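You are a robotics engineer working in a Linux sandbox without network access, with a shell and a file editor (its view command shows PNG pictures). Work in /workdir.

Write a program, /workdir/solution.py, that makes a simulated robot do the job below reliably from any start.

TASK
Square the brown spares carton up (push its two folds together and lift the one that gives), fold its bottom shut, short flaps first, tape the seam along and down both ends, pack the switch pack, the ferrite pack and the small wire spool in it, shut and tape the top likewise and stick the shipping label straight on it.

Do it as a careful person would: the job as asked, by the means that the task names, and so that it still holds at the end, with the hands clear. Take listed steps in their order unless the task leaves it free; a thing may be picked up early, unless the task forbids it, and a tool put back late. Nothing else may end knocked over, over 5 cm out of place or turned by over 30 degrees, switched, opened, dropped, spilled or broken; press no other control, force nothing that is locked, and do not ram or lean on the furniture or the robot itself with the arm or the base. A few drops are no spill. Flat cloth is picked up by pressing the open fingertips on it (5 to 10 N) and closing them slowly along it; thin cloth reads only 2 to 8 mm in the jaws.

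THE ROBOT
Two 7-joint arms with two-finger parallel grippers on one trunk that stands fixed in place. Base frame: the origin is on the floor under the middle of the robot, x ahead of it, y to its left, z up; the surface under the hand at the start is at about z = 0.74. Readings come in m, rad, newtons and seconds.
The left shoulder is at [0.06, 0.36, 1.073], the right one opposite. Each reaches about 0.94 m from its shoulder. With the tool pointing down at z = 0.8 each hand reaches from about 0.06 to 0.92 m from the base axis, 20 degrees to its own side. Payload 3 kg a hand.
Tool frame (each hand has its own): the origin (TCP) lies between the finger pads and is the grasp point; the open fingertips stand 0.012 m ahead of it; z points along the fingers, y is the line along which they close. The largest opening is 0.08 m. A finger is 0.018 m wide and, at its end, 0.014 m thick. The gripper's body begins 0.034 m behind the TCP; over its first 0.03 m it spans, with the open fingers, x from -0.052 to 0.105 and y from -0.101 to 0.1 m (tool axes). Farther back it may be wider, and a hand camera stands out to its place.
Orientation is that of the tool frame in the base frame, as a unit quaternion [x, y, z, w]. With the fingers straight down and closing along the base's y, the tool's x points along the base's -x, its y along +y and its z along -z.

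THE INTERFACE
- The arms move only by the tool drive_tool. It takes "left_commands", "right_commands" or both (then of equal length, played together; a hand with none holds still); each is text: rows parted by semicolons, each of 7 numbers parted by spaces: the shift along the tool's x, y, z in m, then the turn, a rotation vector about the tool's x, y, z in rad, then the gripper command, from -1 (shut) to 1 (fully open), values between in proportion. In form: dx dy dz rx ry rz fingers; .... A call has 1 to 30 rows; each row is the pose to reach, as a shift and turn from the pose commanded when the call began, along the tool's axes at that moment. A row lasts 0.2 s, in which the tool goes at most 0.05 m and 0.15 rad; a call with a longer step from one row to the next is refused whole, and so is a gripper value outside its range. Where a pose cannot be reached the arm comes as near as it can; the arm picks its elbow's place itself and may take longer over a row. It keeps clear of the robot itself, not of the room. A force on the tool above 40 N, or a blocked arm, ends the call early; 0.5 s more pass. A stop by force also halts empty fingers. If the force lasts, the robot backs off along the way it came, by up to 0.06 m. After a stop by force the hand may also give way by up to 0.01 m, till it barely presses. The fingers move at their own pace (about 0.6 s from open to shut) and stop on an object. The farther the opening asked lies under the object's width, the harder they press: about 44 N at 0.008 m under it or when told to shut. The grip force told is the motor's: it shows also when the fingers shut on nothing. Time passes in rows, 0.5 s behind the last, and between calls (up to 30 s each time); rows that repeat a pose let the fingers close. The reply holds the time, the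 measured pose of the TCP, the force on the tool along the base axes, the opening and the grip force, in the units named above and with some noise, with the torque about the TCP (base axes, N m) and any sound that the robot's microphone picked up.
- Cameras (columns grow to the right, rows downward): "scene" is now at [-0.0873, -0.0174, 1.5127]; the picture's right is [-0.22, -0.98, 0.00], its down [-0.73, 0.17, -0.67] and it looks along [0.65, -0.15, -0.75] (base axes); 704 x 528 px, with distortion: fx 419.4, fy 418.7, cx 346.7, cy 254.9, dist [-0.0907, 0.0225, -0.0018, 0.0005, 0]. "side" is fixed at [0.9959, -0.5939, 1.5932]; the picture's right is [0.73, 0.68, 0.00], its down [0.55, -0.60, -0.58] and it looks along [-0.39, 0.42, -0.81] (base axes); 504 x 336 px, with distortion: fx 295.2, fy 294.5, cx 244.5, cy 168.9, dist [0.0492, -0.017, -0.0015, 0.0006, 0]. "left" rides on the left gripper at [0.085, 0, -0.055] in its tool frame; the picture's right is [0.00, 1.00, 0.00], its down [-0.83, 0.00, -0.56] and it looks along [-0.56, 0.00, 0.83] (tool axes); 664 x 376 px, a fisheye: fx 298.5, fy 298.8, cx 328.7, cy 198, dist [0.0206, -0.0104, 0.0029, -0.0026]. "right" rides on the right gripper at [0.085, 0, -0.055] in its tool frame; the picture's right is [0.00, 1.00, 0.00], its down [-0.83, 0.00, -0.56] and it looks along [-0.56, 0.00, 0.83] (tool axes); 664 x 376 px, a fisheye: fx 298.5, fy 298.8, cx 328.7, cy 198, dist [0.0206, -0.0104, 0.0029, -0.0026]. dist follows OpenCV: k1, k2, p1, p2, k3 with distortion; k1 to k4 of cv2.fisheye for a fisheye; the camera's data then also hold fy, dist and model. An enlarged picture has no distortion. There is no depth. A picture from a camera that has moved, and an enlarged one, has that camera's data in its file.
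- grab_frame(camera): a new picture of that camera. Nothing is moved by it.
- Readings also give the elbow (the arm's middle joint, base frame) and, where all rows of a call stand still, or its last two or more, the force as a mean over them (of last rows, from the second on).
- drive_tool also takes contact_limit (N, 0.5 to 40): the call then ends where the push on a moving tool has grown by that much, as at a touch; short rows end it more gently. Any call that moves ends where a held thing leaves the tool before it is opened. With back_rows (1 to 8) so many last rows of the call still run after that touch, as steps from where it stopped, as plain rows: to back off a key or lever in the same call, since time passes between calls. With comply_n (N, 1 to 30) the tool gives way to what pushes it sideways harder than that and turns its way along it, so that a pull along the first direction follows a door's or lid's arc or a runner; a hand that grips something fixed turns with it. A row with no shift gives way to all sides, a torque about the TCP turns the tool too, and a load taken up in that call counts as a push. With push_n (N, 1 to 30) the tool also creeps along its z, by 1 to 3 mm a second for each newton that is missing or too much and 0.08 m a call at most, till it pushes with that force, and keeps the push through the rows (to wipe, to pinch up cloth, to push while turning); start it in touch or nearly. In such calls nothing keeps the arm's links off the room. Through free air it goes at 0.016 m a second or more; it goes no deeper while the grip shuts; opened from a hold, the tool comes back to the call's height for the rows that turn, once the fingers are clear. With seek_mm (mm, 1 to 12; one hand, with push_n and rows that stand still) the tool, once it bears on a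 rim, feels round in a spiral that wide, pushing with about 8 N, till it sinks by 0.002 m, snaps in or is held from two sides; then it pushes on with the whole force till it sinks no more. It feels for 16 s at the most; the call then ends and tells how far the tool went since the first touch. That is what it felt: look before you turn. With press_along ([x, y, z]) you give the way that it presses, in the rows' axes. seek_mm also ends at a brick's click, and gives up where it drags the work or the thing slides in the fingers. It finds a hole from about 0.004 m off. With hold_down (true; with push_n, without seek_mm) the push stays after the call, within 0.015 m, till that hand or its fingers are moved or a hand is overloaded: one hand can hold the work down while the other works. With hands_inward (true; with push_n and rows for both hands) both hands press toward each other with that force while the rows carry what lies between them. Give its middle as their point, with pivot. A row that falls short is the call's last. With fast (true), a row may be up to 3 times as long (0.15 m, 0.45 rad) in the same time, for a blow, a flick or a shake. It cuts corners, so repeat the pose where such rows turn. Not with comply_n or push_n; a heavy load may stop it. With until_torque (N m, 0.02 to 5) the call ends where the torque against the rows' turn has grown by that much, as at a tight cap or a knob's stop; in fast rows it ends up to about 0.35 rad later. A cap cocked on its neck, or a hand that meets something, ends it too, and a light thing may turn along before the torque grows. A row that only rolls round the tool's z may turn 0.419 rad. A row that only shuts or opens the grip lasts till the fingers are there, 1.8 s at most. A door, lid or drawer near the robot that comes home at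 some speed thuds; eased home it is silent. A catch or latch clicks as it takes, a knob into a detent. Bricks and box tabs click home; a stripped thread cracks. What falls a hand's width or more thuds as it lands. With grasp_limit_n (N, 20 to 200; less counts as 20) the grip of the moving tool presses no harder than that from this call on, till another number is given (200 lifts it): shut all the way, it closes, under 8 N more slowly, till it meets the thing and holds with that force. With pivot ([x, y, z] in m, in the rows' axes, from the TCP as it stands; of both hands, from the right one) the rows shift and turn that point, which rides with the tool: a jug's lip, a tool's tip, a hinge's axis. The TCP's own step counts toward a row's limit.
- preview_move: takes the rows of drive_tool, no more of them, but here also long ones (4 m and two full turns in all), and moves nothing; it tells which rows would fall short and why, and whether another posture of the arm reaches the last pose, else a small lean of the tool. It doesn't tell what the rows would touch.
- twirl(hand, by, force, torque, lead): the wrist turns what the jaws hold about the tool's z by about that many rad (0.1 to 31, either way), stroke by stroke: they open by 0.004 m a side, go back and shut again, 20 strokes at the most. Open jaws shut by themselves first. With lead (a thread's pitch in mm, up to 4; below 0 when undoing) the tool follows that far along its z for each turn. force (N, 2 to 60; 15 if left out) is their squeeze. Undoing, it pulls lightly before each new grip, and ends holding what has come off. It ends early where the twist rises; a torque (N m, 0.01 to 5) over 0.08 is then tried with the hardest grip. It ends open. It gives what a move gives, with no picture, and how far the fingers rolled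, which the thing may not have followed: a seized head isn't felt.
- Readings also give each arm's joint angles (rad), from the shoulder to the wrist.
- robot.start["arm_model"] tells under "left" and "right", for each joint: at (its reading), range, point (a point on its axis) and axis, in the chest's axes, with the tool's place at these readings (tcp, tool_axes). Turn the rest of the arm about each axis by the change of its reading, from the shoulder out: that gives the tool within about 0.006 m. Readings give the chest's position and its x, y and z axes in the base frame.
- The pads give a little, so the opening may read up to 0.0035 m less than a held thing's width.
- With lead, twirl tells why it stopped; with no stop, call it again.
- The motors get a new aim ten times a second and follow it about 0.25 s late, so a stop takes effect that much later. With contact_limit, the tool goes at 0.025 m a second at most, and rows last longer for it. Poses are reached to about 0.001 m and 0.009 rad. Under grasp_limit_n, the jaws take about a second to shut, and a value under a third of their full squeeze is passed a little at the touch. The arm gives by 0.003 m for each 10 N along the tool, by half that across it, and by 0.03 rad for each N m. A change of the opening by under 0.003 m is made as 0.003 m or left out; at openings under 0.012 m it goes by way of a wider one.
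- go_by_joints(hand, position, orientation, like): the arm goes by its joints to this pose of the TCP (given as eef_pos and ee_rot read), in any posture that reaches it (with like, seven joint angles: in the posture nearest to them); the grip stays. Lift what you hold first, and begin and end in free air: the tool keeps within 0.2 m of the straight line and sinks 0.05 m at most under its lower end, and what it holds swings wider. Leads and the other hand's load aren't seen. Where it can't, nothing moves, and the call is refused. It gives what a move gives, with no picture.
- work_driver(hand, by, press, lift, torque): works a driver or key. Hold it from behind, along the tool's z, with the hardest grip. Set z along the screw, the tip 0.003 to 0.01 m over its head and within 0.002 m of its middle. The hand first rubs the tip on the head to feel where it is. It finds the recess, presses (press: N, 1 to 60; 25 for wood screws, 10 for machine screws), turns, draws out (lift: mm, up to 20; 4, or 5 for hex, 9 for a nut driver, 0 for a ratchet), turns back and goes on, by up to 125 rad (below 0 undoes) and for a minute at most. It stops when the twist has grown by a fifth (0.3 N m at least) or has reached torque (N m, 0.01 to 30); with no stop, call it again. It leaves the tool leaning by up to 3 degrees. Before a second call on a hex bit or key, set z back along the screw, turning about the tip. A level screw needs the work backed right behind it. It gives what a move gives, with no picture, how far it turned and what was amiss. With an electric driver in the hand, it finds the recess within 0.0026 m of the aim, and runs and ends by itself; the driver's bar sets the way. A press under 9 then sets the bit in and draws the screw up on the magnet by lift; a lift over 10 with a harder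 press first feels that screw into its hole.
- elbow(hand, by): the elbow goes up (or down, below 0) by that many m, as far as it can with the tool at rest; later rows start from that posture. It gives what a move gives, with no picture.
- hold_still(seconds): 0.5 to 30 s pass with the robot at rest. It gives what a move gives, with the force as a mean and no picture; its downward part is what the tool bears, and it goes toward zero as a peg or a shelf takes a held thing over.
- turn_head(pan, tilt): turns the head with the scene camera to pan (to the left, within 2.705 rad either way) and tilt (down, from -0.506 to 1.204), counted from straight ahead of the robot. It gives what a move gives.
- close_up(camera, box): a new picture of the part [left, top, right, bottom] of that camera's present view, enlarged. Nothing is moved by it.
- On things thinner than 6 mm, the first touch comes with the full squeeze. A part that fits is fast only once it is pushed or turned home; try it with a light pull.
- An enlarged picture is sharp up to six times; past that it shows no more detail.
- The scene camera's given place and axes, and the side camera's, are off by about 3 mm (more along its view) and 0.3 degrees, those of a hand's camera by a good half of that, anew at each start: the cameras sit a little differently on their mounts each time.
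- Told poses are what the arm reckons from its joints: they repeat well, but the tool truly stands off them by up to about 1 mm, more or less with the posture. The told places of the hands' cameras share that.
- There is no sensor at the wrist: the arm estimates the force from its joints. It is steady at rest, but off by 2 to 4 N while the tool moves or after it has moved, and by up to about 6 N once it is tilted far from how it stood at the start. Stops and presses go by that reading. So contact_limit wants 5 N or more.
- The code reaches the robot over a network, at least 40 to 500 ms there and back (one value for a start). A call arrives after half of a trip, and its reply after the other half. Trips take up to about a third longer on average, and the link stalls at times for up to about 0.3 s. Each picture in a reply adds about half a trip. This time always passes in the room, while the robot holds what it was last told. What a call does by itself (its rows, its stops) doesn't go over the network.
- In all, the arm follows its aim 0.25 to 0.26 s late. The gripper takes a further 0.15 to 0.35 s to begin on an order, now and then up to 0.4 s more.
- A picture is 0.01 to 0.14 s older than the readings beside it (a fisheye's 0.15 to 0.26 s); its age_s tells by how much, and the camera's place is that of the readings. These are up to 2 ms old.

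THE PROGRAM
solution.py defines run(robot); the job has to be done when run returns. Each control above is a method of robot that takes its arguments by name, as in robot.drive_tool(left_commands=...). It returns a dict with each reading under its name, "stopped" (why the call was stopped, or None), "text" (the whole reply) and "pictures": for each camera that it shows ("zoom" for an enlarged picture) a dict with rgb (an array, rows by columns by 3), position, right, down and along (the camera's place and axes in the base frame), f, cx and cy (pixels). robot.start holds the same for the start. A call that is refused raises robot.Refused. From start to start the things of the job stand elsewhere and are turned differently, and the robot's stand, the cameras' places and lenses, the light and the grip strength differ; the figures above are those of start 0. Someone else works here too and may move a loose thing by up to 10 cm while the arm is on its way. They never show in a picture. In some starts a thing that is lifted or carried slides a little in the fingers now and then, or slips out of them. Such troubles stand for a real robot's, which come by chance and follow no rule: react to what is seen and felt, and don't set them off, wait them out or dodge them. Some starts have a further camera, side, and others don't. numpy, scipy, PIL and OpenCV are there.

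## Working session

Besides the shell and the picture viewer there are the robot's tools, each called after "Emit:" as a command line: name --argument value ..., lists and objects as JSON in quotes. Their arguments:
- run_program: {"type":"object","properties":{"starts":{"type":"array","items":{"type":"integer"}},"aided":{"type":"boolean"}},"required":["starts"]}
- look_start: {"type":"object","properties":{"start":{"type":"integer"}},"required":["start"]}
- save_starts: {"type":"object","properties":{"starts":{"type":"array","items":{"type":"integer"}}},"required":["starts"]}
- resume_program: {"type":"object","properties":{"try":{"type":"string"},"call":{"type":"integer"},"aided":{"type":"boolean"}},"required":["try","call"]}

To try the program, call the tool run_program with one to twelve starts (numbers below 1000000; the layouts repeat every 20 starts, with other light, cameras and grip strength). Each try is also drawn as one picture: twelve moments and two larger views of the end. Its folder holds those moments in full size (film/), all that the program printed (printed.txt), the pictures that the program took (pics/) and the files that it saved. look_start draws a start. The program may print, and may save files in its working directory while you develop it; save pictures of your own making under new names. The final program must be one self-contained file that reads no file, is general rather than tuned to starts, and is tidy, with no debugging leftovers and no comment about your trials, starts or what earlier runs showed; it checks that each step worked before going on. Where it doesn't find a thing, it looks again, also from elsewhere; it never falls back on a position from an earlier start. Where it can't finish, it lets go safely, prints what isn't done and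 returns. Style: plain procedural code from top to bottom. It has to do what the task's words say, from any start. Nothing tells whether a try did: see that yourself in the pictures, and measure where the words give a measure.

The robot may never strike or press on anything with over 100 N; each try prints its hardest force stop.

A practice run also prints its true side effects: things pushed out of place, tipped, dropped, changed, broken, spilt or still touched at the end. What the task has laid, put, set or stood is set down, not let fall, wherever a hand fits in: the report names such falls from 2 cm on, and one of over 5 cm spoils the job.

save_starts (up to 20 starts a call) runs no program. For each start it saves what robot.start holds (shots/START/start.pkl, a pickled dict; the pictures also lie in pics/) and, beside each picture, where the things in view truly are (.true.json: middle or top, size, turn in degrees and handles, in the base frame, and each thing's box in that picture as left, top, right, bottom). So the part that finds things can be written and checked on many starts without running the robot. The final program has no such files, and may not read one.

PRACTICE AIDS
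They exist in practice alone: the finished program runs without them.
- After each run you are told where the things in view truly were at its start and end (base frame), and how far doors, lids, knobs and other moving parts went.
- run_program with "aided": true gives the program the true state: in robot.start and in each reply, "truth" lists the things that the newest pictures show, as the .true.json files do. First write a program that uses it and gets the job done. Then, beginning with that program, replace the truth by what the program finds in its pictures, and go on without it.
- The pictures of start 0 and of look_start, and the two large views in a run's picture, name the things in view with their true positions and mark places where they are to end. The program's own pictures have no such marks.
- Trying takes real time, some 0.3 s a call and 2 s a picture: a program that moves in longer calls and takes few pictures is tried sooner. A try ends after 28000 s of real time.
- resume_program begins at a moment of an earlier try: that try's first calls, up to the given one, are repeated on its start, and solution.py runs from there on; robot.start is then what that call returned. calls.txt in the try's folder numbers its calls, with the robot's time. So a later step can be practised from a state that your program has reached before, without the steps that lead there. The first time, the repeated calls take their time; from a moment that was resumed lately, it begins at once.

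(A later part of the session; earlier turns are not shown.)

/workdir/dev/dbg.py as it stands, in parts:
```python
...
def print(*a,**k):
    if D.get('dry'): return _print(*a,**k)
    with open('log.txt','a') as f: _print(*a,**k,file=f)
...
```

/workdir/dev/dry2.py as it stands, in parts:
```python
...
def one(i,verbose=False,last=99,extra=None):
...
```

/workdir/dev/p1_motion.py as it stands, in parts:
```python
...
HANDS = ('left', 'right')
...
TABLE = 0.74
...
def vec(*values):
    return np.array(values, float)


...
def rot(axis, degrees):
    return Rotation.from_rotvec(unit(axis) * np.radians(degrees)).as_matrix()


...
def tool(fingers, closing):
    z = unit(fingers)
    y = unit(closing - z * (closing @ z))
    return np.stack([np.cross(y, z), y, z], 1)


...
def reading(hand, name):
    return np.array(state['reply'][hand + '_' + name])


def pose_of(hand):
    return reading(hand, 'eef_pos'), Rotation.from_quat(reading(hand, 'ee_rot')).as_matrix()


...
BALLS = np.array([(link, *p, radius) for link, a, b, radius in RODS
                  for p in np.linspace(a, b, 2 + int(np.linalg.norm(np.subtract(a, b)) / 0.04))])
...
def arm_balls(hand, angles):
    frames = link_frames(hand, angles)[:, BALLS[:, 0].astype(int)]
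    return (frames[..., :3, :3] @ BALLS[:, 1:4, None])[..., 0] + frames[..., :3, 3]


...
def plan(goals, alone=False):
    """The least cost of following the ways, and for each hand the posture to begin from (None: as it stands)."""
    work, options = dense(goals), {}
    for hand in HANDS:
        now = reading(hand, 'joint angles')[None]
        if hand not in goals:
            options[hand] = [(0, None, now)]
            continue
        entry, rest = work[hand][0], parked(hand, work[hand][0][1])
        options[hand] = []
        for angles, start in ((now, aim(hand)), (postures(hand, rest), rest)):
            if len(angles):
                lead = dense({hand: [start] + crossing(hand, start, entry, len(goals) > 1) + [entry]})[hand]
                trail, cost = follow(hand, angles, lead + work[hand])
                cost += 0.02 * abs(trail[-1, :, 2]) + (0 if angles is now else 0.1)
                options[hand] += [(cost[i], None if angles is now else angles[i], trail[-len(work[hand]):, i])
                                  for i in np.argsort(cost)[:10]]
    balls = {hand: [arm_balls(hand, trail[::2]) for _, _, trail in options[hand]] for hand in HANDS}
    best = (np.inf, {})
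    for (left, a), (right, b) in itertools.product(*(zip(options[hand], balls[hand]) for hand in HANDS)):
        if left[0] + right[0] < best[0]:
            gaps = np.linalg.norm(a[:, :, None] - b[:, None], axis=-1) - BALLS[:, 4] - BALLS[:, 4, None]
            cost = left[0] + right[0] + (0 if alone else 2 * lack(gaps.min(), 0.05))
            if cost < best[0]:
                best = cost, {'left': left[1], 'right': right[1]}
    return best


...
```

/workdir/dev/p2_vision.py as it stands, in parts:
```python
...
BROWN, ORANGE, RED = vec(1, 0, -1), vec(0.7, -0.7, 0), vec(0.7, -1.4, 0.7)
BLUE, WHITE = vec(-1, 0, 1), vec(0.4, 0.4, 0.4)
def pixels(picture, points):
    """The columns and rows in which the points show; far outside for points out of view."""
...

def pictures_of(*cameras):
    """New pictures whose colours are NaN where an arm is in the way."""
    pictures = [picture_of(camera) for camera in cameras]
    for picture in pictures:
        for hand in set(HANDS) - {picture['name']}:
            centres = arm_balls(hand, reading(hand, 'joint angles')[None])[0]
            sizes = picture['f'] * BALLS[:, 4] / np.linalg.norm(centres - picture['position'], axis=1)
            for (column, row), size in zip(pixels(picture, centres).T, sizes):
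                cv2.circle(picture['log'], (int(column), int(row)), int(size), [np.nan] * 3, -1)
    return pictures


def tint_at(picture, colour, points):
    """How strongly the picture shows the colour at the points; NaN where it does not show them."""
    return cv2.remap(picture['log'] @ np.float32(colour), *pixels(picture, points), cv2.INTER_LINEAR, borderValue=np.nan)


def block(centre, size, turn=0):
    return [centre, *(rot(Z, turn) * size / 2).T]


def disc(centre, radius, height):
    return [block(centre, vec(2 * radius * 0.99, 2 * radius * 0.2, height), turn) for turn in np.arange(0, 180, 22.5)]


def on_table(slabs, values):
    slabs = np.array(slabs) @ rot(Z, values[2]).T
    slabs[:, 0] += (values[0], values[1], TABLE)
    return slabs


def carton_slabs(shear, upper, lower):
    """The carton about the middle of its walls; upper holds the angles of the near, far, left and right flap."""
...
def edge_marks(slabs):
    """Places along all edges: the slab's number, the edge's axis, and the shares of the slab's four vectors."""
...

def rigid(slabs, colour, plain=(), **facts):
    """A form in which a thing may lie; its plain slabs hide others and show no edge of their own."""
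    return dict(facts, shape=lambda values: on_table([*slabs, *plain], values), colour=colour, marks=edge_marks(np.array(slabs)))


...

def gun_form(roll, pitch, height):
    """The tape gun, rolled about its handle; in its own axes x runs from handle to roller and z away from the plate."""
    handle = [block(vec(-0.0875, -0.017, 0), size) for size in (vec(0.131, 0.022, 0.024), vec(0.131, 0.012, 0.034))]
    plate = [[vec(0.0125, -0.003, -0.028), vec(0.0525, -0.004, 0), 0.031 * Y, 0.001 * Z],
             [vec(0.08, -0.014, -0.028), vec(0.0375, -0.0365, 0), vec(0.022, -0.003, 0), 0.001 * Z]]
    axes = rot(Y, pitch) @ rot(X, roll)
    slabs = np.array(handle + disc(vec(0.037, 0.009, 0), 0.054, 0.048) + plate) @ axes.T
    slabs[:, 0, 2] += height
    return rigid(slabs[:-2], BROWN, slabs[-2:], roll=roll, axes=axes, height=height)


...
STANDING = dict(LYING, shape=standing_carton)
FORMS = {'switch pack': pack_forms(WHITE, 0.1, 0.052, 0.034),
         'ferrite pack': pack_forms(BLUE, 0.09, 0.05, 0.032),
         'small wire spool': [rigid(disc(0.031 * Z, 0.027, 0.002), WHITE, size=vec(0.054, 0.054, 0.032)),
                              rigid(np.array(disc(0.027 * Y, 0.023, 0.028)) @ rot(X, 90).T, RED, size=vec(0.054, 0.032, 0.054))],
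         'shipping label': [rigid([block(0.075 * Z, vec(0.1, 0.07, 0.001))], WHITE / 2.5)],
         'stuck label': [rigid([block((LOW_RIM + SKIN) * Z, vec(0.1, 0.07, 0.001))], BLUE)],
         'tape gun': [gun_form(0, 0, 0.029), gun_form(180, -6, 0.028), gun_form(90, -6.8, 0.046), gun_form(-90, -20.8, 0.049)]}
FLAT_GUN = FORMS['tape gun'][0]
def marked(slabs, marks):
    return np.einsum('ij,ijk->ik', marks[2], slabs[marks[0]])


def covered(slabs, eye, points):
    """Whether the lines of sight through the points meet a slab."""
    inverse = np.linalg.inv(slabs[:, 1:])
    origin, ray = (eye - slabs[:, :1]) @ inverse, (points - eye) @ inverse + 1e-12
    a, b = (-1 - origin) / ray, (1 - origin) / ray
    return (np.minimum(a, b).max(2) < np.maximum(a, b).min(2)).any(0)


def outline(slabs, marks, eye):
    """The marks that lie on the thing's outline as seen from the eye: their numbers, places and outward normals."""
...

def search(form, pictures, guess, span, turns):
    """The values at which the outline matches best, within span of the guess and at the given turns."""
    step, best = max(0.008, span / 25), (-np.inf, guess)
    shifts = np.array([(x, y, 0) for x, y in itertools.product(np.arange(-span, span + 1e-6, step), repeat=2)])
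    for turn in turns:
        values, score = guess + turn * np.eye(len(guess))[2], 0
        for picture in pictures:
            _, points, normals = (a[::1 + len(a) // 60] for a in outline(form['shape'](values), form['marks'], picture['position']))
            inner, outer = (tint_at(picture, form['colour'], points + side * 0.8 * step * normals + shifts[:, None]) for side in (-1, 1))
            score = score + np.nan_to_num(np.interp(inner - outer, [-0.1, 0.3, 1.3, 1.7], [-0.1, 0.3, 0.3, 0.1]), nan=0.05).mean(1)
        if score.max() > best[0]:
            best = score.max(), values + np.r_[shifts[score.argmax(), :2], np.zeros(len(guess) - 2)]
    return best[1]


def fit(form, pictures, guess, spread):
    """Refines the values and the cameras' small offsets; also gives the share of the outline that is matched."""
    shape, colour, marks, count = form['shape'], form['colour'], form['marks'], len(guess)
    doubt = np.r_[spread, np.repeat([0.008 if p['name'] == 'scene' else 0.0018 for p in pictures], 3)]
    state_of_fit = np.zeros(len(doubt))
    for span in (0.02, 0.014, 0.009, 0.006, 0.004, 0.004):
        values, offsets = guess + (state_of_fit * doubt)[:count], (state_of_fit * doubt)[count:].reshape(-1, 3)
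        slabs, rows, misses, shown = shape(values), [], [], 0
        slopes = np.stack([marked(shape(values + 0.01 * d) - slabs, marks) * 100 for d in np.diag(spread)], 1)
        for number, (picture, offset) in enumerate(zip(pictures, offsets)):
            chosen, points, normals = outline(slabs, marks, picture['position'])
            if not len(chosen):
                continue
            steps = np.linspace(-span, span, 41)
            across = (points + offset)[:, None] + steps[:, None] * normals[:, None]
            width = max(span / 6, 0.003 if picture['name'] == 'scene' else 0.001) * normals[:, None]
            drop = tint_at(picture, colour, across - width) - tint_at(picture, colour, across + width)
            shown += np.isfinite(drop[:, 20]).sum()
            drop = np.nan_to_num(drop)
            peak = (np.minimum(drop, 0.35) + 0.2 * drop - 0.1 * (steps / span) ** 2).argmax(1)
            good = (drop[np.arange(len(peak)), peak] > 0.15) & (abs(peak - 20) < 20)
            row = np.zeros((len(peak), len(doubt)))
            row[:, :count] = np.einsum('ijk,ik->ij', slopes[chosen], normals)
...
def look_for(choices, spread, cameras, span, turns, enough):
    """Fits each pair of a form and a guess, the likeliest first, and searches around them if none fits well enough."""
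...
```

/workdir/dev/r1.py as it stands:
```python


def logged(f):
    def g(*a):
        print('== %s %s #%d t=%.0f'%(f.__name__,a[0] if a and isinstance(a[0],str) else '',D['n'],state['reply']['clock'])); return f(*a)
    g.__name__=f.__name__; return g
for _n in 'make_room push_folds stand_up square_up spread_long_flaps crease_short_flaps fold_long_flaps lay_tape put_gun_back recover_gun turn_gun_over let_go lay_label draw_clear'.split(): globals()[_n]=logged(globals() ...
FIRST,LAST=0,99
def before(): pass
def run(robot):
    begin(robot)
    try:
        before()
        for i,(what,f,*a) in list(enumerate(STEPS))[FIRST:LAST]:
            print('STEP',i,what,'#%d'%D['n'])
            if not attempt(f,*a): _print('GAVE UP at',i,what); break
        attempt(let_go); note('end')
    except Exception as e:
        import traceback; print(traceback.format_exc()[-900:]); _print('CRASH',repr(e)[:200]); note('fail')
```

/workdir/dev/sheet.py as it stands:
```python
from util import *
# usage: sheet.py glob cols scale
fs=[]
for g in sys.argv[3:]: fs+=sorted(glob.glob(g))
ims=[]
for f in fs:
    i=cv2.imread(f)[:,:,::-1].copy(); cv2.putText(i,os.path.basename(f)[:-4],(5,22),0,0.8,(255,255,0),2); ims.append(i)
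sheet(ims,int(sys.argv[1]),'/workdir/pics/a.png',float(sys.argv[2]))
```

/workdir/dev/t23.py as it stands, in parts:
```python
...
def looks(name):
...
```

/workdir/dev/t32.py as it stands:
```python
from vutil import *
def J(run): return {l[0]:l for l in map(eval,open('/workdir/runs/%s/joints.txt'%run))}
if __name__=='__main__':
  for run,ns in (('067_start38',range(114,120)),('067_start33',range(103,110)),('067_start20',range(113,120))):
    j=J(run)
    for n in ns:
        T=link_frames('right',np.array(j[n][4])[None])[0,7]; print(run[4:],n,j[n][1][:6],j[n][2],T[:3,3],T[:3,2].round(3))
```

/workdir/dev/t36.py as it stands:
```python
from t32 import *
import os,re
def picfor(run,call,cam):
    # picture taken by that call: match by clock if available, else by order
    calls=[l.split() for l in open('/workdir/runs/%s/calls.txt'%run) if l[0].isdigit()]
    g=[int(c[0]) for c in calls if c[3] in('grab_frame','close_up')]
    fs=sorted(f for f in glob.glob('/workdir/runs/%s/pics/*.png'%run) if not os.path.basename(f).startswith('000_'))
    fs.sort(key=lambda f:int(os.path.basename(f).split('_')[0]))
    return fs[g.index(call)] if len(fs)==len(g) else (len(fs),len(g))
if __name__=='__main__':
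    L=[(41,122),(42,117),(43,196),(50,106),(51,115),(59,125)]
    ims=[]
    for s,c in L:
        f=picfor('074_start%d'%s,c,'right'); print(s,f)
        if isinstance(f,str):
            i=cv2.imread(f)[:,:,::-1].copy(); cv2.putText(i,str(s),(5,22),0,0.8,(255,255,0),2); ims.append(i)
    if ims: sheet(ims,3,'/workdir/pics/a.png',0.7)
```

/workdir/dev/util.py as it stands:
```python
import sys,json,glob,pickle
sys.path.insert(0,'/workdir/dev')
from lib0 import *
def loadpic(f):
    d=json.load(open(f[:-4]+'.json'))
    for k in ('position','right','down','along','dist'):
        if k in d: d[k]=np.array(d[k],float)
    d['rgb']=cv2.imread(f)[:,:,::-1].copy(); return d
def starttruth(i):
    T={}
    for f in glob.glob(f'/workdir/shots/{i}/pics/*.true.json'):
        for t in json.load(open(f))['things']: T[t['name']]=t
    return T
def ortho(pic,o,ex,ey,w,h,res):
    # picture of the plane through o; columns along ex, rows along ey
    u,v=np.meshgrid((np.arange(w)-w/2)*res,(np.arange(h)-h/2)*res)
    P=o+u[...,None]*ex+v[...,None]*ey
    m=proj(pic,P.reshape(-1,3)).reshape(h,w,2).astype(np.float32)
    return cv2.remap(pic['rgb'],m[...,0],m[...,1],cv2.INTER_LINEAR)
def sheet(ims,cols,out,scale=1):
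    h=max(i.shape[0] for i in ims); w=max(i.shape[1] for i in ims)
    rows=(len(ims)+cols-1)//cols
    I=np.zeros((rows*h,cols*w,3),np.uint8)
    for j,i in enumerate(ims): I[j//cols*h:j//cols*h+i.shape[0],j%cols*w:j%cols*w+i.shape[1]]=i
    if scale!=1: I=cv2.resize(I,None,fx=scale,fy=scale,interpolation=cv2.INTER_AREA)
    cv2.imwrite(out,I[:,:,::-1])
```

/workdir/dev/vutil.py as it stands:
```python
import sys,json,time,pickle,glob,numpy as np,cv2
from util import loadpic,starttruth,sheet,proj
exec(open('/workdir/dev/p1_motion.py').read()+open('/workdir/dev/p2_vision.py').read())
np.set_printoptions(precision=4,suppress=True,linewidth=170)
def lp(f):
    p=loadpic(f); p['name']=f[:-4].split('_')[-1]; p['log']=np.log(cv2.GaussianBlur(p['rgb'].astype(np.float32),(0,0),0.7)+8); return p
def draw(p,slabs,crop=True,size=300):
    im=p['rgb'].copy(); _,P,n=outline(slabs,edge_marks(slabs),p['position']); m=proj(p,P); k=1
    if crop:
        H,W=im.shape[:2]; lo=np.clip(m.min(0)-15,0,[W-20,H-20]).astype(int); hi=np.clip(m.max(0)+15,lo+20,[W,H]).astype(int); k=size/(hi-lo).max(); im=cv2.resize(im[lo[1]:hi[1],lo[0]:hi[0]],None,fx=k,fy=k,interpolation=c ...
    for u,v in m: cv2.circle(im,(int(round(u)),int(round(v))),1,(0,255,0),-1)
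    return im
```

```bash
cd /workdir
cat dev/dry2.py
```

```text
# kinematic dry run of the whole job over the saved layouts
import sys,pickle,numpy as np,json,glob,time,inspect
from util import starttruth
def load(files=('p1_motion.py','p2_vision.py','p3_job.py','aided.py','dbg.py','r1.py')):
    ns={}; exec('\n'.join(open('/workdir/dev/'+f).read() for f in files),ns); ns['D']['dry']=1; return ns
SKIP=('drive_tool','call','play','go','move','<lambda>','set_grips','bear_down','rise','bring','easiest','come_to','release','take_hold','g')
def caller():
    f=sys._getframe(2); n=[]
    while f: n.append(f.f_code.co_name); f=f.f_back
    return [x for x in n if x not in SKIP][0][:9]+('/b' if 'bring' in n else '')
class Fake:
    Refused=KeyboardInterrupt
    def __init__(s,ns,i):
        s.ns=ns; s.start=pickle.load(open(f'/workdir/shots/{i}/start.pkl','rb')); s.t=0; s.log=[]; s.jumps=0
        s.q={h:np.array(s.start[h+'_joint angles'])[None] for h in ns['HANDS']}; s.cmd={h:s.pose(h) for h in s.q}
    def pose(s,h): T=s.ns['link_frames'](h,s.q[h])[0,7]; return T[:3,3],T[:3,:3]
    def reply(s):
        r={'text':'','stopped':None,'clock':s.t}
        for h in s.q:
            p,R=s.cmd[h]; r.update({h+'_eef_pos':list(p),h+'_ee_rot':list(s.ns['Rotation'].from_matrix(R).as_quat()),h+'_ft_force':[0,0,0],h+'_width':0.003,h+'_joint angles':list(s.q[h][0])})
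        return r
    def drive_tool(s,**k):
        ns=s.ns; rows={h:np.array([[float(v) for v in r.split()] for r in k[h+'_commands'].split(';')]) for h in s.q if h+'_commands' in k}; c0=dict(s.cmd); lim=ns['state']['limits']; who=caller()
        for r in rows.values():
            d=np.diff(np.r_[np.zeros((1,7)),r],axis=0); assert np.linalg.norm(d[:,:3],axis=1).max()<0.05,who
        for i in range(len(r)):
            for h,r in rows.items():
                p,R=c0[h]; prev=s.cmd[h][1]; s.cmd[h]=(p+R@r[i,:3],R@ns['Rotation'].from_rotvec(r[i,3:6]).as_matrix())
                assert np.linalg.norm(ns['turn_between'](prev,s.cmd[h][1]))<0.15,who
                q0=s.q[h]; s.q[h],e=ns['reach'](h,s.q[h],s.cmd[h],4); m=np.minimum(s.q[h]-lim[:,0],lim[:,1]-s.q[h])[0]; m[3]=min(m[3],s.q[h][0,3]-0.6)
                a,b=[ns['arm_balls'](x,s.q[x])[0] for x in s.q]; B=ns['BALLS'][:,4]; gap=(np.linalg.norm(a[:,None]-b,axis=-1)-B-B[:,None]).min()
                L=abs(ns['BALLS'][:,0]-3.5)<2; rg=(ns['room_gap']((a if h=='left' else b)[L])-B[L]).min()
                s.log.append((who,h,m.min(),m.argmin()+1,e[0],gap,rg,abs(s.q[h]-q0).max()))
        s.t+=0.2*len(r)+0.9; return s.reply()
    def go_by_joints(s,hand,position,orientation,like):
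        s.cmd[hand]=(np.array(position),s.ns['Rotation'].from_quat(orientation).as_matrix()); s.q[hand]=s.ns['reach'](hand,np.array(like)[None],s.cmd[hand],8)[0]; s.t+=4; s.jumps+=1; return s.reply()
    def hold_still(s,**k): return s.reply()
    turn_head=hold_still
def one(i,verbose=False,last=99,extra=None):
    ns=load(); f=Fake(ns,i); T=starttruth(i); vec=ns['vec']; box,room=ns['box'],ns['room']
    if not verbose: ns['print']=lambda *a:0
    ns['note']=lambda *a,**k:0; ns['begin'](f); c=T['brown spares carton']
    T.setdefault('red tape gun',{'centre':[c['centre'][0]+0.03,c['centre'][1]-0.39,0.769],'yaw':0})
    def find(name,choices,*a):
        t=T['brown spares carton'] if name=='carton' else T.get(name) or T['red '+name]
        room[name]=vec(*t['centre'][:2],t['yaw']+90,2) if name=='carton' else vec(*t['centre'][:2],t['yaw']+90*('label' in name)); ns['lies'][name]=choices[0][0]
    def look_for(choices,*a):
        form,g=choices[0]; g=np.array(g,float)
        return g,1,form
    def roll(end,tilt,st):
        for x in st: ns['move']('right',ns['gun_at'](end*(ns['END']-0.004),x[-1],tilt),step=0.007); f.t+=3
        return x[-1],-0.004
    sl=ns['slide']
    def slide(hand,top,axes,opening,by):
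        sl(hand,top,axes,opening,by)
        if top[2]<0.76: box['foot']=box['foot']+by
    def check(ok,t):
        if not ok and 'jaws' not in t: print('CHECK',t)
    tw=ns['tape_is_whole']
    ns.update(find=find,look_for=look_for,see_handle=lambda:(0,-0.0124),roll_on_wall=roll,slide=slide,check=check,see_inside=lambda n:0,tint_at=lambda p,c,P:np.zeros(P.shape[:-1])+[0,1,1,0])
    ns['state']['pictures']=[0,0]
    for what,step,*a in ns['STEPS'][:last]: step(*a)
    ns['let_go']()
    if extra: extra(ns,f)
    bad={}
    for who,h,m,j,e,gap,rg,dq in f.log:
        for on,key,v,fn in ((m<0.1,h[0]+str(j),m,min),(e>0.002,'miss'+h[0],e,max),(gap<0.025,'gap',gap,min),(rg<0.005,'room'+h[0],rg,min),(dq>0.55,'dq'+h[0],dq,max)):
            if on: k=who+':'+key; bad[k]=fn(bad.get(k,v),v)
    print(i,c['centre'][:2],'t=%.0f'%f.t,' '.join('%s=%.1f%s'%(w[:9],c,'*'*n) for w,c,n in ns['D']['costs'] if c>0.7 and w!='g'),'jumps',f.jumps,'\n    ',' '.join('%s=%.3f'%kv for kv in bad.items()),flush=True)
if __name__=='__main__':
    for i in sys.argv[1:]: one(int(i),len(sys.argv)==2)
```

```bash
cd /workdir/dev; cat > t37.py <<'E'
import dry2,sys,numpy as np
sign,leanb=int(sys.argv[1]),float(sys.argv[2])
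_load=dry2.load
def load():
    ns=_load(); rot,tool,vec,X,Y,Z=[ns[k] for k in 'rot tool vec X Y Z'.split()]
    ns['gun_grasp']=lambda roll,depth,tilt=0:(vec(-0.033,-0.017,-0.009),rot(Y,-leanb)@tool(-Z,sign*Y))
    return ns
dry2.load=load
import io,contextlib,re
for i in range(20):
    b=io.StringIO(); C=[]
    with contextlib.redirect_stdout(b): dry2.one(i,False,8,lambda ns,f:C.extend(ns['D']['costs']))
    print(i,' '.join('%.1f'%c for w,c,n in C if w=='lift_gun'),' '.join(re.findall(r'(?:lay_tape|roll|put_gun|lift_gun)\S*:\S+',b.getvalue())),flush=True)
E
export OMP_NUM_THREADS=1; (timeout 550 python3 t37.py 1 11 > /tmp/a.txt 2>&1 &  timeout 550 python3 t37.py -1 18 > /tmp/b.txt 2>&1; wait); cat /tmp/a.txt; echo; cat /tmp/b.txt
```

```text
0 0.4 0.3 
1 0.1 0.1 
2 2.4 1.2 lay_tape:r4=0.056 roll:r4=0.062
3 0.3 0.2 
4 2.5 1.7 lay_tape:r4=0.053 roll:r4=0.058
5 0.3 0.2 
6 0.3 0.3 
7 3.8 2.2 lay_tape:r4=0.044 roll:r4=0.050
8 5.6 4.5 lay_tape:r4=-0.003 roll:r4=0.001
9 0.2 0.2 
10 0.7 0.4 
11 0.3 0.2 
12 0.5 0.3 
13 4.4 2.5 lay_tape:r4=0.015 roll:r4=0.022
14 2.1 1.4 lay_tape:r4=0.063 roll:r4=0.068
15 4.6 2.8 lay_tape:r4=0.011 roll:r4=0.017
16 3.0 2.7 lay_tape:r4=0.043 roll:r4=0.048
17 0.9 0.6 
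18 0.1 0.1 
19 0.2 0.1 

0 8.7 6.0 lay_tape:r4=-0.053 roll:r4=-0.049
1 0.8 0.4 
2 6.3 9.5 lift_gun/b:r7=-0.004 lay_tape:r4=-0.058 roll:r4=-0.050
3 0.4 0.5 
4 6.8 13.1 lift_gun/b:r7=0.009 lay_tape:r4=-0.098 roll:r4=-0.091 put_gun_b:r4=0.066
5 5.5 3.9 lift_gun/b:r7=-0.008 roll:r7=0.060 lay_tape:r7=0.078 lay_tape:r4=0.027 roll:r4=0.033
6 5.6 4.0 lay_tape:r2=0.002 lay_tape:r4=-0.004 roll:r4=-0.000 put_gun_b:r2=0.060
7 9.4 15.1 lay_tape:r4=-0.113 roll:r4=-0.106 put_gun_b:r4=0.049
8 21.8 18.9 lay_tape:r4=-0.176 roll:r4=-0.172 put_gun_b:r4=-0.017 put_gun_b:r2=0.016 roll_on_t:r4=0.082
9 2.4 1.3 lay_tape:r4=0.053 roll:r4=0.055 lay_tape:r2=0.099 put_gun_b:r2=0.093
10 2.9 6.3 lift_gun/b:r7=0.073 lift_gun:r7=0.057 lay_tape:r4=-0.017 roll:r4=-0.009 put_gun_b:r7=0.037
11 3.7 2.3 lay_tape:r4=0.029 roll:r4=0.031
12 2.6 5.6 lift_gun/b:r7=0.071 lift_gun:r7=0.055 lay_tape:r4=-0.006 roll:r4=0.002 put_gun_b:r7=0.035
13 8.1 11.7 lay_tape:r4=-0.076 roll:r4=-0.069 put_gun_b:r4=0.064
14 14.0 12.8 lift_gun/b:r7=-0.111 lift_gun:r7=-0.114 lay_tape:r7=-0.040 lay_tape:r4=-0.096 roll:r4=-0.089 put_gun_b:r7=-0.142 put_gun_b:r4=0.066
15 9.7 13.9 lay_tape:r4=-0.070 roll:r4=-0.061 lift_gun/b:r7=0.023 lift_gun:r3=-0.072 roll:r7=-0.038 lay_tape:r7=-0.018 put_gun_b:r3=-0.029
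16 17.8 14.8 lay_tape:r4=-0.141 roll:r4=-0.137 put_gun_b:r4=0.032 put_gun_b:r2=0.072
17 6.9 8.8 lift_gun/b:r7=-0.026 lay_tape:r4=-0.050 roll:r4=-0.044 roll:r7=0.030 lay_tape:r7=0.049
18 1.5 1.2 lay_tape:r4=0.081 roll:r4=0.083
19 0.4 0.4 
```

```bash
cd /workdir/dev; sed -i 's/vec(-0.033,-0.017,-0.009)/vec(float(sys.argv[3]),-0.017,-0.009)/; s/^for i in range(20):/for i in (2,4,7,8,13,14,15,16):/; s/print(i,/print(i,dry2.starttruth(i)["brown spares carton"]["centre"][:2],/' t37.py
export OMP_NUM_THREADS=1; (timeout 550 python3 t37.py 1 0 -0.049 > /tmp/a.txt 2>&1 &  timeout 550 python3 t37.py 1 5 -0.033 > /tmp/b.txt 2>&1; wait); cat /tmp/a.txt; echo; cat /tmp/b.txt; python3 - <<'E'
from t32 import *
for s in (42,44,47,53,55):
    j=J('074_start%d'%s); q=np.array([v[4] for v in j.values()]); print(s,q[:,3].max(),q[:,3].min())
E
```

```text
2 [0.657, -0.102] 0.6 0.3 
4 [0.624, -0.135] 0.4 0.3 
7 [0.522, -0.044] 0.7 0.4 
8 [0.452, -0.062] 1.5 1.2 lay_tape:r4=0.081 roll:r4=0.085
13 [0.628, -0.036] 2.2 0.8 lay_tape:r4=0.063 roll:r4=0.070
14 [0.608, -0.108] 0.4 0.3 
15 [0.619, -0.082] 1.2 0.6 lay_tape:r4=0.093 roll:r4=0.099
16 [0.479, -0.062] 0.6 0.5 

2 [0.657, -0.102] 0.7 0.3 
4 [0.624, -0.135] 0.7 0.4 
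7 [0.522, -0.044] 1.0 0.5 
8 [0.452, -0.062] 2.3 2.1 lay_tape:r4=0.062 roll:r4=0.066
13 [0.628, -0.036] 2.3 0.9 lay_tape:r4=0.060 roll:r4=0.067
14 [0.608, -0.108] 0.5 0.4 
15 [0.619, -0.082] 1.7 0.7 lay_tape:r4=0.077 roll:r4=0.083
16 [0.479, -0.062] 1.1 0.8 
42 2.541 1.203
44 2.934 1.29
47 2.901 0.796
53 2.95 1.211
55 2.923 1.251
```

```bash
cd /workdir/dev; python3 sheet.py 5 0.42 '../runs/075_start59/pics/*[1-9]*_right.png' '../runs/075_start51/pics/*[1-9]*_right.png'; ls ../runs/075_start59/pics/*_right.png ../runs/075_start51/pics/*_right.png | wc -l
```

```text
16
```

View /workdir/pics/a.png

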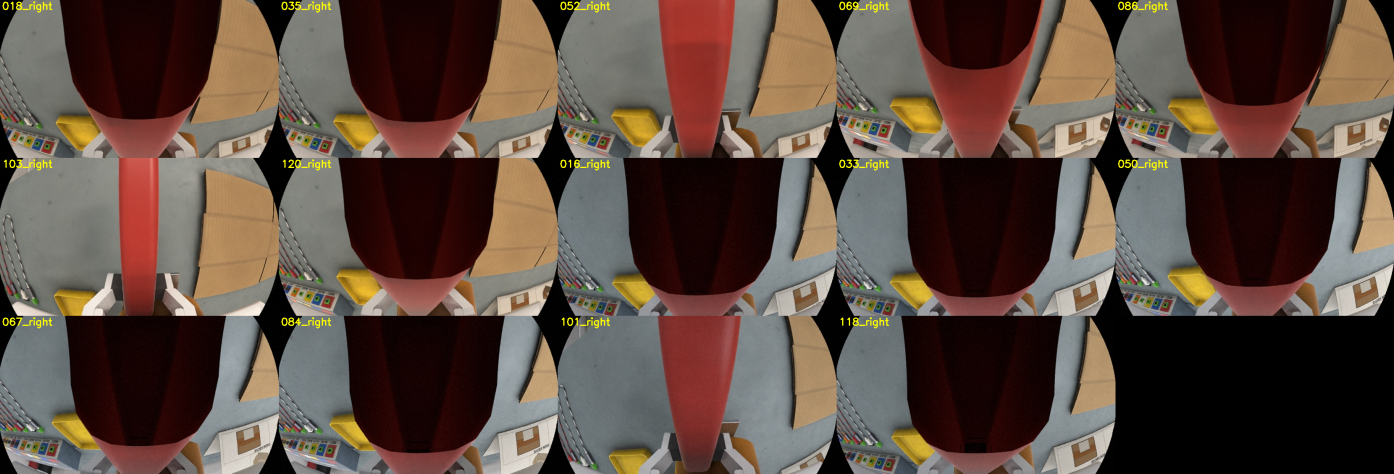

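```bash
cd /workdir/dev; cat > t38.py <<'E'
from t36 import *
ims=[]
for s,ns in ((59,[116,118]),(45,None),(42,None),(50,None)):
    run='074_start%d'%s; L=[l for l in pickle.load(open('/workdir/runs/%s/looks.pkl'%run,'rb')) if l['name']=='tape gun']
    if ns is None: L=[l for l in L if l['n']>112][:3 if s==45 else 1]
    else: L=[l for l in L if l['n'] in ns]
    for l in L:
        f=picfor(run,l['n'],0); p=lp(f); t=l['T'].get('red tape gun'); print(s,l['n'],f[-14:],l['form'],l['values'],round(l['match'],2),t and (t['centre'],t['yaw'],t['tilt'],t['handles']))
        ims.append(draw(p,FORMS['tape gun'][l['form']]['shape'](l['values']),size=330))
sheet(ims,4,'/workdir/pics/a.png',1)
E
python3 t38.py
```

```text
59 116 /138_right.png 0 [ 0.5043 -0.5665 -3.1102] 0.92 ([0.503, -0.568, 0.769], -4.0, 0, [[0.409, -0.579, 0.769]])
59 118 /140_right.png 0 [ 0.5032 -0.5661 -3.0494] 0.7 ([0.503, -0.568, 0.769], -4.0, 0, [[0.409, -0.579, 0.769]])
45 120 /139_scene.png 3 [  0.6164  -0.4266 152.3516] 0.54 ([0.549, -0.4, 0.781], -6.0, 90, [[0.462, -0.391, 0.743]])
45 122 /141_scene.png 3 [  0.6228  -0.4152 162.0418] 0.65 ([0.549, -0.4, 0.781], -6.0, 90, [[0.462, -0.391, 0.743]])
45 126 /145_right.png 3 [ 0.5448 -0.3959 -9.8036] 0.48 ([0.549, -0.4, 0.781], -6.0, 90, [[0.462, -0.391, 0.743]])
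42 133 /156_scene.png 1 [  0.7027  -0.3685 -32.4786] 0.75 None
50 151 /174_scene.png 0 [ 0.9227 -0.3201  7.8907] 0.45 None
```

View /workdir/pics/a.png

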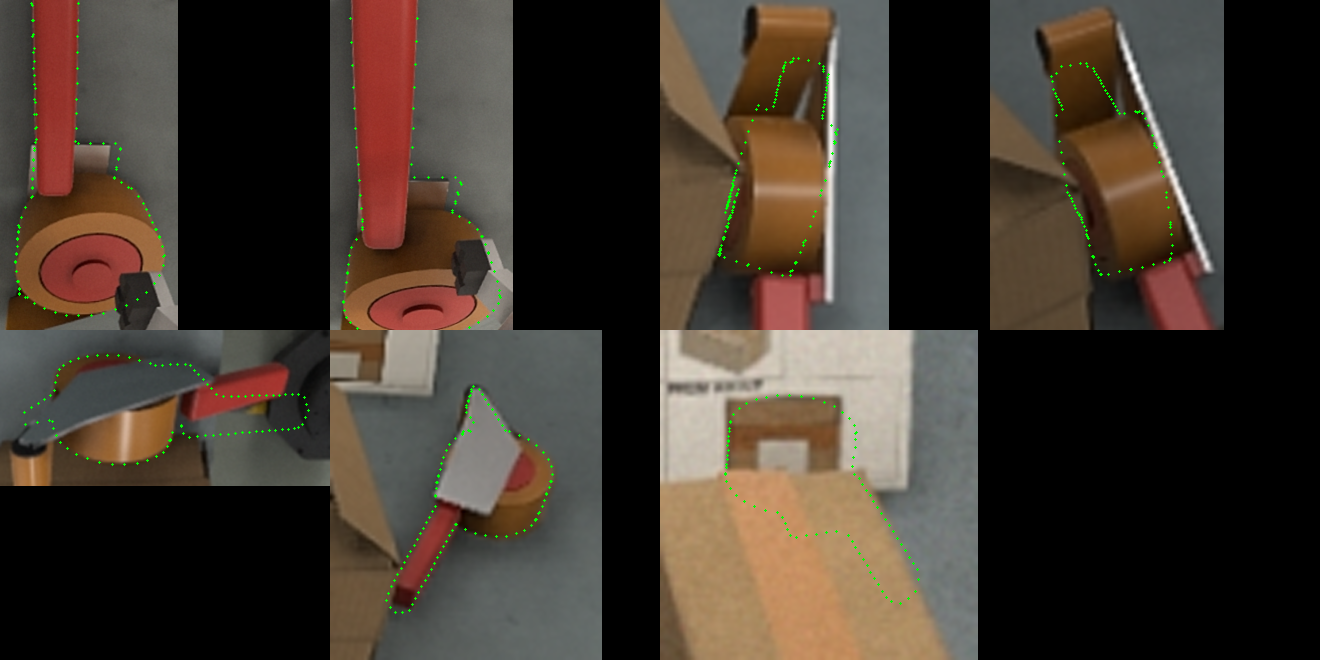

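```bash
cd /workdir/dev; mkdir -p old/v074; cp p1_motion.py p2_vision.py p3_job.py dbg.py old/v074/; python3 - <<'E'
import re
s=open('p2_vision.py').read()
def rep(a,b,n=1):
    global s
    assert s.count(a)>=1,a
    s=s.replace(a,b) if n==0 else s.replace(a,b,n)
rep('''    return cv2.remap(picture['log'] @ np.float32(colour), *pixels(picture, points), cv2.INTER_LINEAR, borderValue=np.nan)''',
'''    return (cv2.remap(picture['log'], *pixels(picture, points), cv2.INTER_LINEAR, borderValue=[np.nan] * 3) * colour).sum(-1)''')
rep('''        for hand in set(HANDS) - {picture['name']}:
            centres = arm_balls(hand, reading(hand, 'joint angles')[None])[0]
            sizes = picture['f'] * BALLS[:, 4] / np.linalg.norm(centres - picture['position'], axis=1)
''','''        for hand in HANDS:
            centres, radii = arm_balls(hand, reading(hand, 'joint angles')[None])[0], BALLS[:, 4]
            if hand == picture['name']:
                (point, axes), half = pose_of(hand), reading(hand, 'width') / 2 + 0.007
                centres, radii = point + [axes @ vec(0, y, z) for y in (-half, half) for z in (0.003, -0.01, -0.023)], 0.012
            sizes = picture['f'] * radii / np.linalg.norm(centres - picture['position'], axis=1)
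''')
rep('''def rigid(slabs, colour, plain=(), **facts):
    """A form in which a thing may lie; its plain slabs hide others and show no edge of their own."""
    return dict(facts, shape=lambda values: on_table([*slabs, *plain], values), colour=colour, marks=edge_marks(np.array(slabs)))
''','''def form_of(shape, slabs, colours, **facts):
    """A form in which a thing may lie: its shape for given values, and the marks and colours of the slabs that show edges."""
    marks = edge_marks(np.array(slabs))
    return dict(facts, shape=shape, marks=marks, colours=np.broadcast_to(colours, (len(slabs), 3))[marks[0]])


def rigid(slabs, colour, **facts):
    return form_of(lambda values: on_table(slabs, values), slabs, colour, **facts)
''')
a=s.index('def gun_form('); b=s.index('FORMS = {')
s=s[:a]+'''def gun_frame(values, roll, pitch, height):
    """The tape gun's origin and axes: x runs from the handle to the roller, z away from the side plate."""
    axes = rot(Z, values[2]) @ rot(Y, pitch + values[3] * (roll != 0)) @ rot(X, roll)
    return vec(*values[:2], TABLE + height) - axes @ ROLL, axes


def gun_form(*lie):
    """The gun, rolled about its handle; its values are the place of the tape roll, the turn and a further pitch."""
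    def shape(values):
        origin, axes = gun_frame(values, *lie)
        return np.array(handle + tape + plate) @ axes.T + np.outer([1, 0, 0, 0], origin)

    handle = [block(vec(-0.0875, -0.017, 0), size) for size in (vec(0.131, 0.022, 0.024), vec(0.131, 0.012, 0.034))]
    tape = disc(ROLL, 0.054, 0.048) + [block(vec(0.088, -0.054, 0), vec(0.12, 0.002, 0.048), -9.5)]
    plate = [[vec(0.0125, -0.003, -0.028), vec(0.0525, -0.004, 0), 0.031 * Y, 0.001 * Z],
             [vec(0.1, -0.028, -0.028), vec(0.045, -0.026, 0), vec(0.008, 0.015, 0), 0.001 * Z]]
    return form_of(shape, handle + tape, [RED] * len(handle) + [BROWN] * len(tape), lie=lie)


ROLL, ROLLER = vec(0.037, 0.009, 0), vec(0.1425, -0.051, -0.001)  # in the gun's own axes
LYING, STANDING = (form_of(shape, carton_slabs(90, [0] * 4, 0), BROWN) for shape in (lying_carton, standing_carton))
'''+s[b:]
rep("[gun_form(0, 0, 0.029), gun_form(180, -6, 0.028), gun_form(90, -6.8, 0.046), gun_form(-90, -20.8, 0.049)]}",
    "[gun_form(0, 0, 0.029), gun_form(180, -6, 0.032), gun_form(90, -6.8, 0.056), gun_form(-90, -21, 0.054)]}")
rep('''            _, points, normals = (a[::1 + len(a) // 60] for a in outline(form['shape'](values), form['marks'], picture['position']))
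            inner, outer = (tint_at(picture, form['colour'], points + side * 0.8 * step * normals + shifts[:, None]) for side in (-1, 1))
''','''            chosen, points, normals = (a[::1 + len(a) // 60] for a in outline(form['shape'](values), form['marks'], picture['position']))
            inner, outer = (tint_at(picture, form['colours'][chosen], points + side * 0.8 * step * normals + shifts[:, None])
                            for side in (-1, 1))
''')
rep("shape, colour, marks, count = form['shape'], form['colour'], form['marks'], len(guess)","shape, marks, count = form['shape'], form['marks'], len(guess)")
rep("            steps = np.linspace(-span, span, 41)\n","            steps, colour = np.linspace(-span, span, 41), form['colours'][chosen, None]\n")
open('p2_vision.py','w').write(s)
E
cat > t38.py <<'E'
from t36 import *
trace=lambda *a:0
def look(ps,guess,span,turns,enough,forms=FORMS['tape gun']):
    global pictures_of
    pictures_of=lambda *c:ps
    t=time.time(); R=[]
    globals()['look_for'].__globals__['pictures_of']=pictures_of
    globals()['look_for'].__globals__['trace']=lambda p,f:R.extend(f)
    v,q,f=look_for([(f,guess) for f in forms],vec(.02,.02,10,8),[],span,turns,enough)
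    return v,q,f,' '.join('%d:%.2f'%(FORMS['tape gun'].index(g),m) for _,m,g in R[::-1][:4])+' %.0fs'%(time.time()-t)
if __name__=='__main__':
  ims=[]
  for s,ns in ((59,[116,118]),(45,None),(42,None),(50,None)):
    run='074_start%d'%s; L=[l for l in pickle.load(open('/workdir/runs/%s/looks.pkl'%run,'rb')) if l['name']=='tape gun']
    g0=L[0]['values']
    L=[l for l in L if l['n']>112][:3 if s!=42 else 1] if ns is None else [l for l in L if l['n'] in ns]
    for l in L:
        f=picfor(run,l['n']-(len(l['cams'])>1 and s==50),0); p=lp(f); t=l['T'].get('red tape gun')
        g=vec(g0[0]+0.037,g0[1]+(0.009 if ns else 0.09),g0[2],0)
        v,q,form,txt=look([p],g,0.3,range(-180,180,10),0.5 if ns else 0.88)
        print(s,l['n'],f[-14:],v,txt,gun_frame(v,*form['lie'])[0],t and (t['centre'],t['yaw']))
        ims.append(draw(p,form['shape'](v),size=300))
  sheet(ims,5,'/workdir/pics/a.png',1)
E
OMP_NUM_THREADS=1 python3 t38.py
```

```text
59 116 /138_right.png [ 0.5426 -0.559  -2.8158  0.    ] 0:0.90 3:0.49 2:0.46 1:0.40 0s [ 0.5052 -0.5661  0.769 ] ([0.503, -0.568, 0.769], -4.0)
59 118 /140_right.png [ 0.5686 -0.5648 -4.4472  0.    ] 0:0.56 2:0.62 3:0.44 1:0.34 0s [ 0.531  -0.5709  0.769 ] ([0.503, -0.568, 0.769], -4.0)
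45 120 /139_scene.png [ 0.5741 -0.3949 -7.2444 -5.4245] 3:0.74 2:0.66 0:0.38 0:0.28 5s [ 0.5372 -0.3902  0.7856] ([0.549, -0.4, 0.781], -6.0)
45 122 /141_scene.png [ 0.5848 -0.4014 -9.7015  3.3179] 3:0.76 2:0.48 1:0.42 0:0.30 6s [ 0.5474 -0.395   0.7913] ([0.549, -0.4, 0.781], -6.0)
45 126 /145_right.png [ 0.5818 -0.405  -2.8426 -8.1922] 3:0.55 0:0.21 1:0.22 2:0.18 6s [ 0.5451 -0.4031  0.7838] ([0.549, -0.4, 0.781], -6.0)
42 133 /156_scene.png [  0.7278  -0.3962 -31.6643   4.7818] 1:0.67 2:0.38 0:0.25 0:0.13 6s [ 0.7011 -0.3691  0.7712] None
50 151 /174_scene.png [   0.7473   -0.5897 -178.8034   -0.8975] 1:0.62 0:0.37 2:0.35 3:0.34 6s [ 0.7842 -0.5979  0.7676] None
50 153 /176_scene.png [   0.7437   -0.5887 -183.0735   -4.6365] 1:0.58 3:0.58 0:0.35 2:0.42 5s [ 0.7795 -0.5996  0.7652] None
50 167 /191_scene.png [   0.7439   -0.5887 -181.1858   -2.8713] 1:0.58 3:0.53 0:0.36 2:0.44 5s [ 0.7802 -0.5985  0.7663] None
```

View /workdir/pics/a.png

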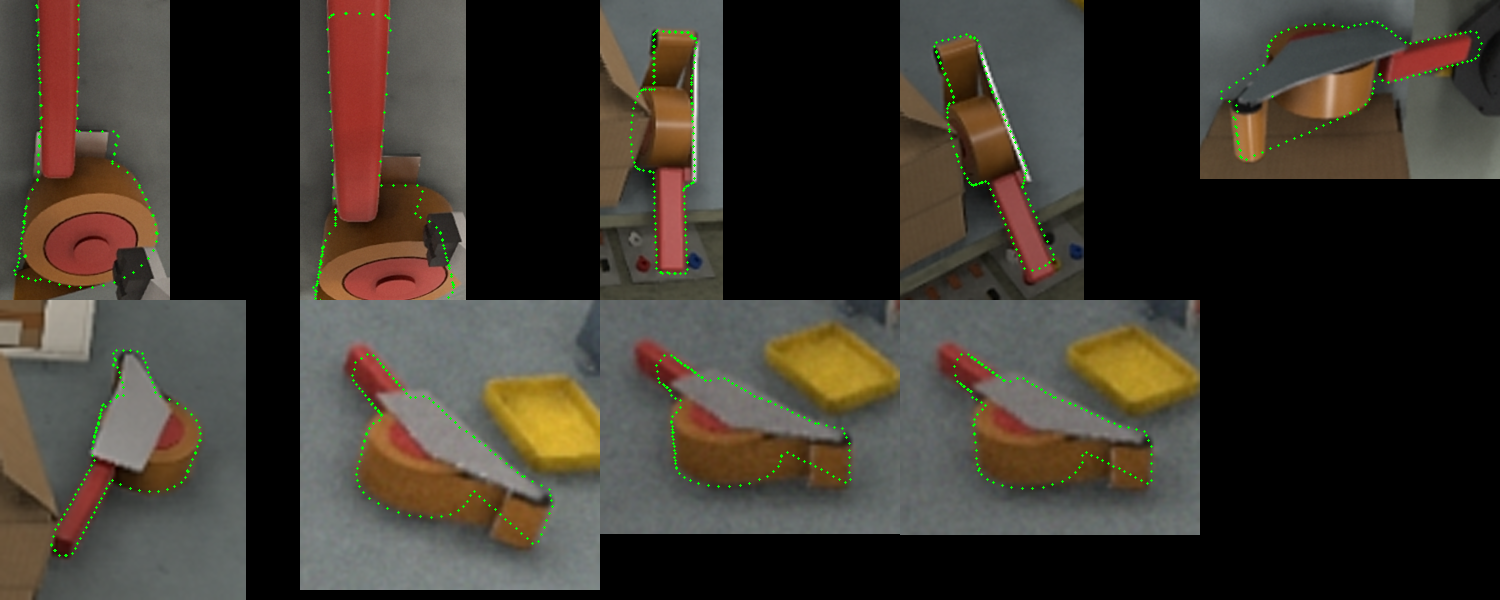

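```bash
cd /workdir/dev; python3 - <<'E'
s=open('p2_vision.py').read()
def rep(a,b,n=1):
    global s
    assert s.count(a)>=1,a
    s=s.replace(a,b) if n==0 else s.replace(a,b,n)
rep('''def form_of(shape, slabs, colours, **facts):
    """A form in which a thing may lie: its shape for given values, and the marks and colours of the slabs that show edges."""
    marks = edge_marks(np.array(slabs))
    return dict(facts, shape=shape, marks=marks, colours=np.broadcast_to(colours, (len(slabs), 3))[marks[0]])


def rigid(slabs, colour, **facts):
    return form_of(lambda values: on_table(slabs, values), slabs, colour, **facts)
''','''def form_of(shape, parts, **facts):
    """A form in which a thing may lie. Its parts are pairs of slabs and a colour; each shows against the later ones."""
    slabs, colours, ranks = zip(*[(slab, colour, rank) for rank, (part, colour) in enumerate(parts) for slab in part])
    marks = edge_marks(np.array(slabs))
    return dict(facts, shape=shape, marks=marks, colours=np.array(colours)[marks[0]], ranks=np.array(ranks))


def rigid(slabs, colour, **facts):
    return form_of(lambda values: on_table(slabs, values), [(slabs, colour)], **facts)
''')
rep("np.array(handle + tape + plate) @","np.array(red + tape + plate) @")
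rep('''    handle = [block(vec(-0.0875, -0.017, 0), size) for size in (vec(0.131, 0.022, 0.024), vec(0.131, 0.012, 0.034))]
''','''    red = [block(vec(-0.0875, -0.017, 0), vec(0.131, *size)) for size in ((0.022, 0.024), (0.012, 0.034))] + disc(ROLL, 0.036, 0.049)
''')
rep("form_of(shape, handle + tape, [RED] * len(handle) + [BROWN] * len(tape), lie=lie)","form_of(shape, [(red, RED), (tape, BROWN), (plate, 0 * WHITE)], lie=lie)")
rep("form_of(shape, carton_slabs(90, [0] * 4, 0), BROWN)","form_of(shape, [(carton_slabs(90, [0] * 4, 0), BROWN)])")
a=s.index('def covered('); b=s.index('def search(')
s=s[:a]+'''def rank_seen(form, slabs, eye, points):
    """Which part the line of sight through each point meets first; infinity where it meets none."""
    inverse = np.linalg.inv(slabs[:, 1:])
    origin, ray = (eye - slabs[:, :1]) @ inverse, (points - eye) @ inverse + 1e-12
    a, b = (-1 - origin) / ray, (1 - origin) / ray
    entry = np.minimum(a, b).max(2)
    met = entry < np.maximum(a, b).min(2)
    return np.where(met.any(0), form['ranks'][np.where(met, entry, np.inf).argmin(0)], np.inf)


def outline(form, slabs, eye):
    """The marks that lie on a part's outline as seen from the eye: their numbers, places and outward normals."""
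    marks = form['marks']
    points = marked(slabs, marks)
    normals = np.cross(slabs[marks[0], 1 + marks[1]], points - eye)
    normals /= np.linalg.norm(normals, axis=1, keepdims=True) + 1e-12
    sides = sum((rank_seen(form, slabs, eye, points + step * normals) <= form['ranks'][marks[0]]) * -np.sign(step)
                for step in (-0.005, -0.0008, 0.0008, 0.007))
    chosen = np.flatnonzero((abs(sides) == 2) & form['colours'].any(1))
    return chosen, points[chosen], normals[chosen] * np.sign(sides[chosen, None])


'''+s[b:]
rep("outline(form['shape'](values), form['marks'], picture['position'])","outline(form, form['shape'](values), picture['position'])")
rep("outline(slabs, marks, picture['position'])","outline(form, slabs, picture['position'])")
open('p2_vision.py','w').write(s)
s=open('vutil.py').read()
rep("def draw(p,slabs,crop","def draw(p,form,values,crop"); rep("outline(slabs,edge_marks(slabs),p['position'])","outline(form,form['shape'](values),p['position'])")
open('vutil.py','w').write(s)
E
sed -i "s/draw(p,form\['shape'\](v),size=300)/draw(p,form,v,size=300)/" t38.py; OMP_NUM_THREADS=1 python3 t38.py
```

```text
59 116 /138_right.png [ 0.54   -0.5596 -3.128   0.    ] 0:0.88 3:0.42 1:0.41 2:0.41 0s [ 0.5026 -0.5665  0.769 ] ([0.503, -0.568, 0.769], -4.0)
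59 118 /140_right.png [ 0.5595 -0.5628 -4.0035  0.    ] 0:0.47 2:0.51 1:0.30 3:0.22 0s [ 0.522  -0.5692  0.769 ] ([0.503, -0.568, 0.769], -4.0)
45 120 /139_scene.png [ 0.5743 -0.3952 -7.1584 -5.8792] 3:0.72 2:0.52 1:0.35 0:0.24 7s [ 0.5376 -0.3905  0.7853] ([0.549, -0.4, 0.781], -6.0)
45 122 /141_scene.png [ 0.574  -0.3949 -7.4484 -3.7888] 3:0.69 2:0.38 0:0.23 1:0.32 8s [ 0.537  -0.3901  0.7867] ([0.549, -0.4, 0.781], -6.0)
45 126 /145_right.png [ 0.5823 -0.3166 27.5842  0.    ] 0:0.11 1:0.21 2:0.13 0:0.00 7s [ 0.5537 -0.3417  0.769 ] ([0.549, -0.4, 0.781], -6.0)
42 133 /156_scene.png [  0.7273  -0.3958 -31.5935   4.8319] 1:0.72 0:0.39 2:0.36 0:0.26 8s [ 0.7005 -0.3688  0.7712] None
50 151 /174_scene.png [   0.7483   -0.5926 -179.824    -2.6397] 1:0.68 0:0.44 3:0.49 2:0.38 7s [ 0.7849 -0.6015  0.7664] None
50 153 /176_scene.png [   0.7518   -0.5942 -175.6234    0.7797] 1:0.70 0:0.40 3:0.34 2:0.31 7s [ 0.7893 -0.6004  0.7686] None
50 167 /191_scene.png [   0.751    -0.594  -175.0159    1.311 ] 1:0.69 0:0.43 3:0.45 2:0.34 9s [ 0.7885 -0.5997  0.769 ] None
```

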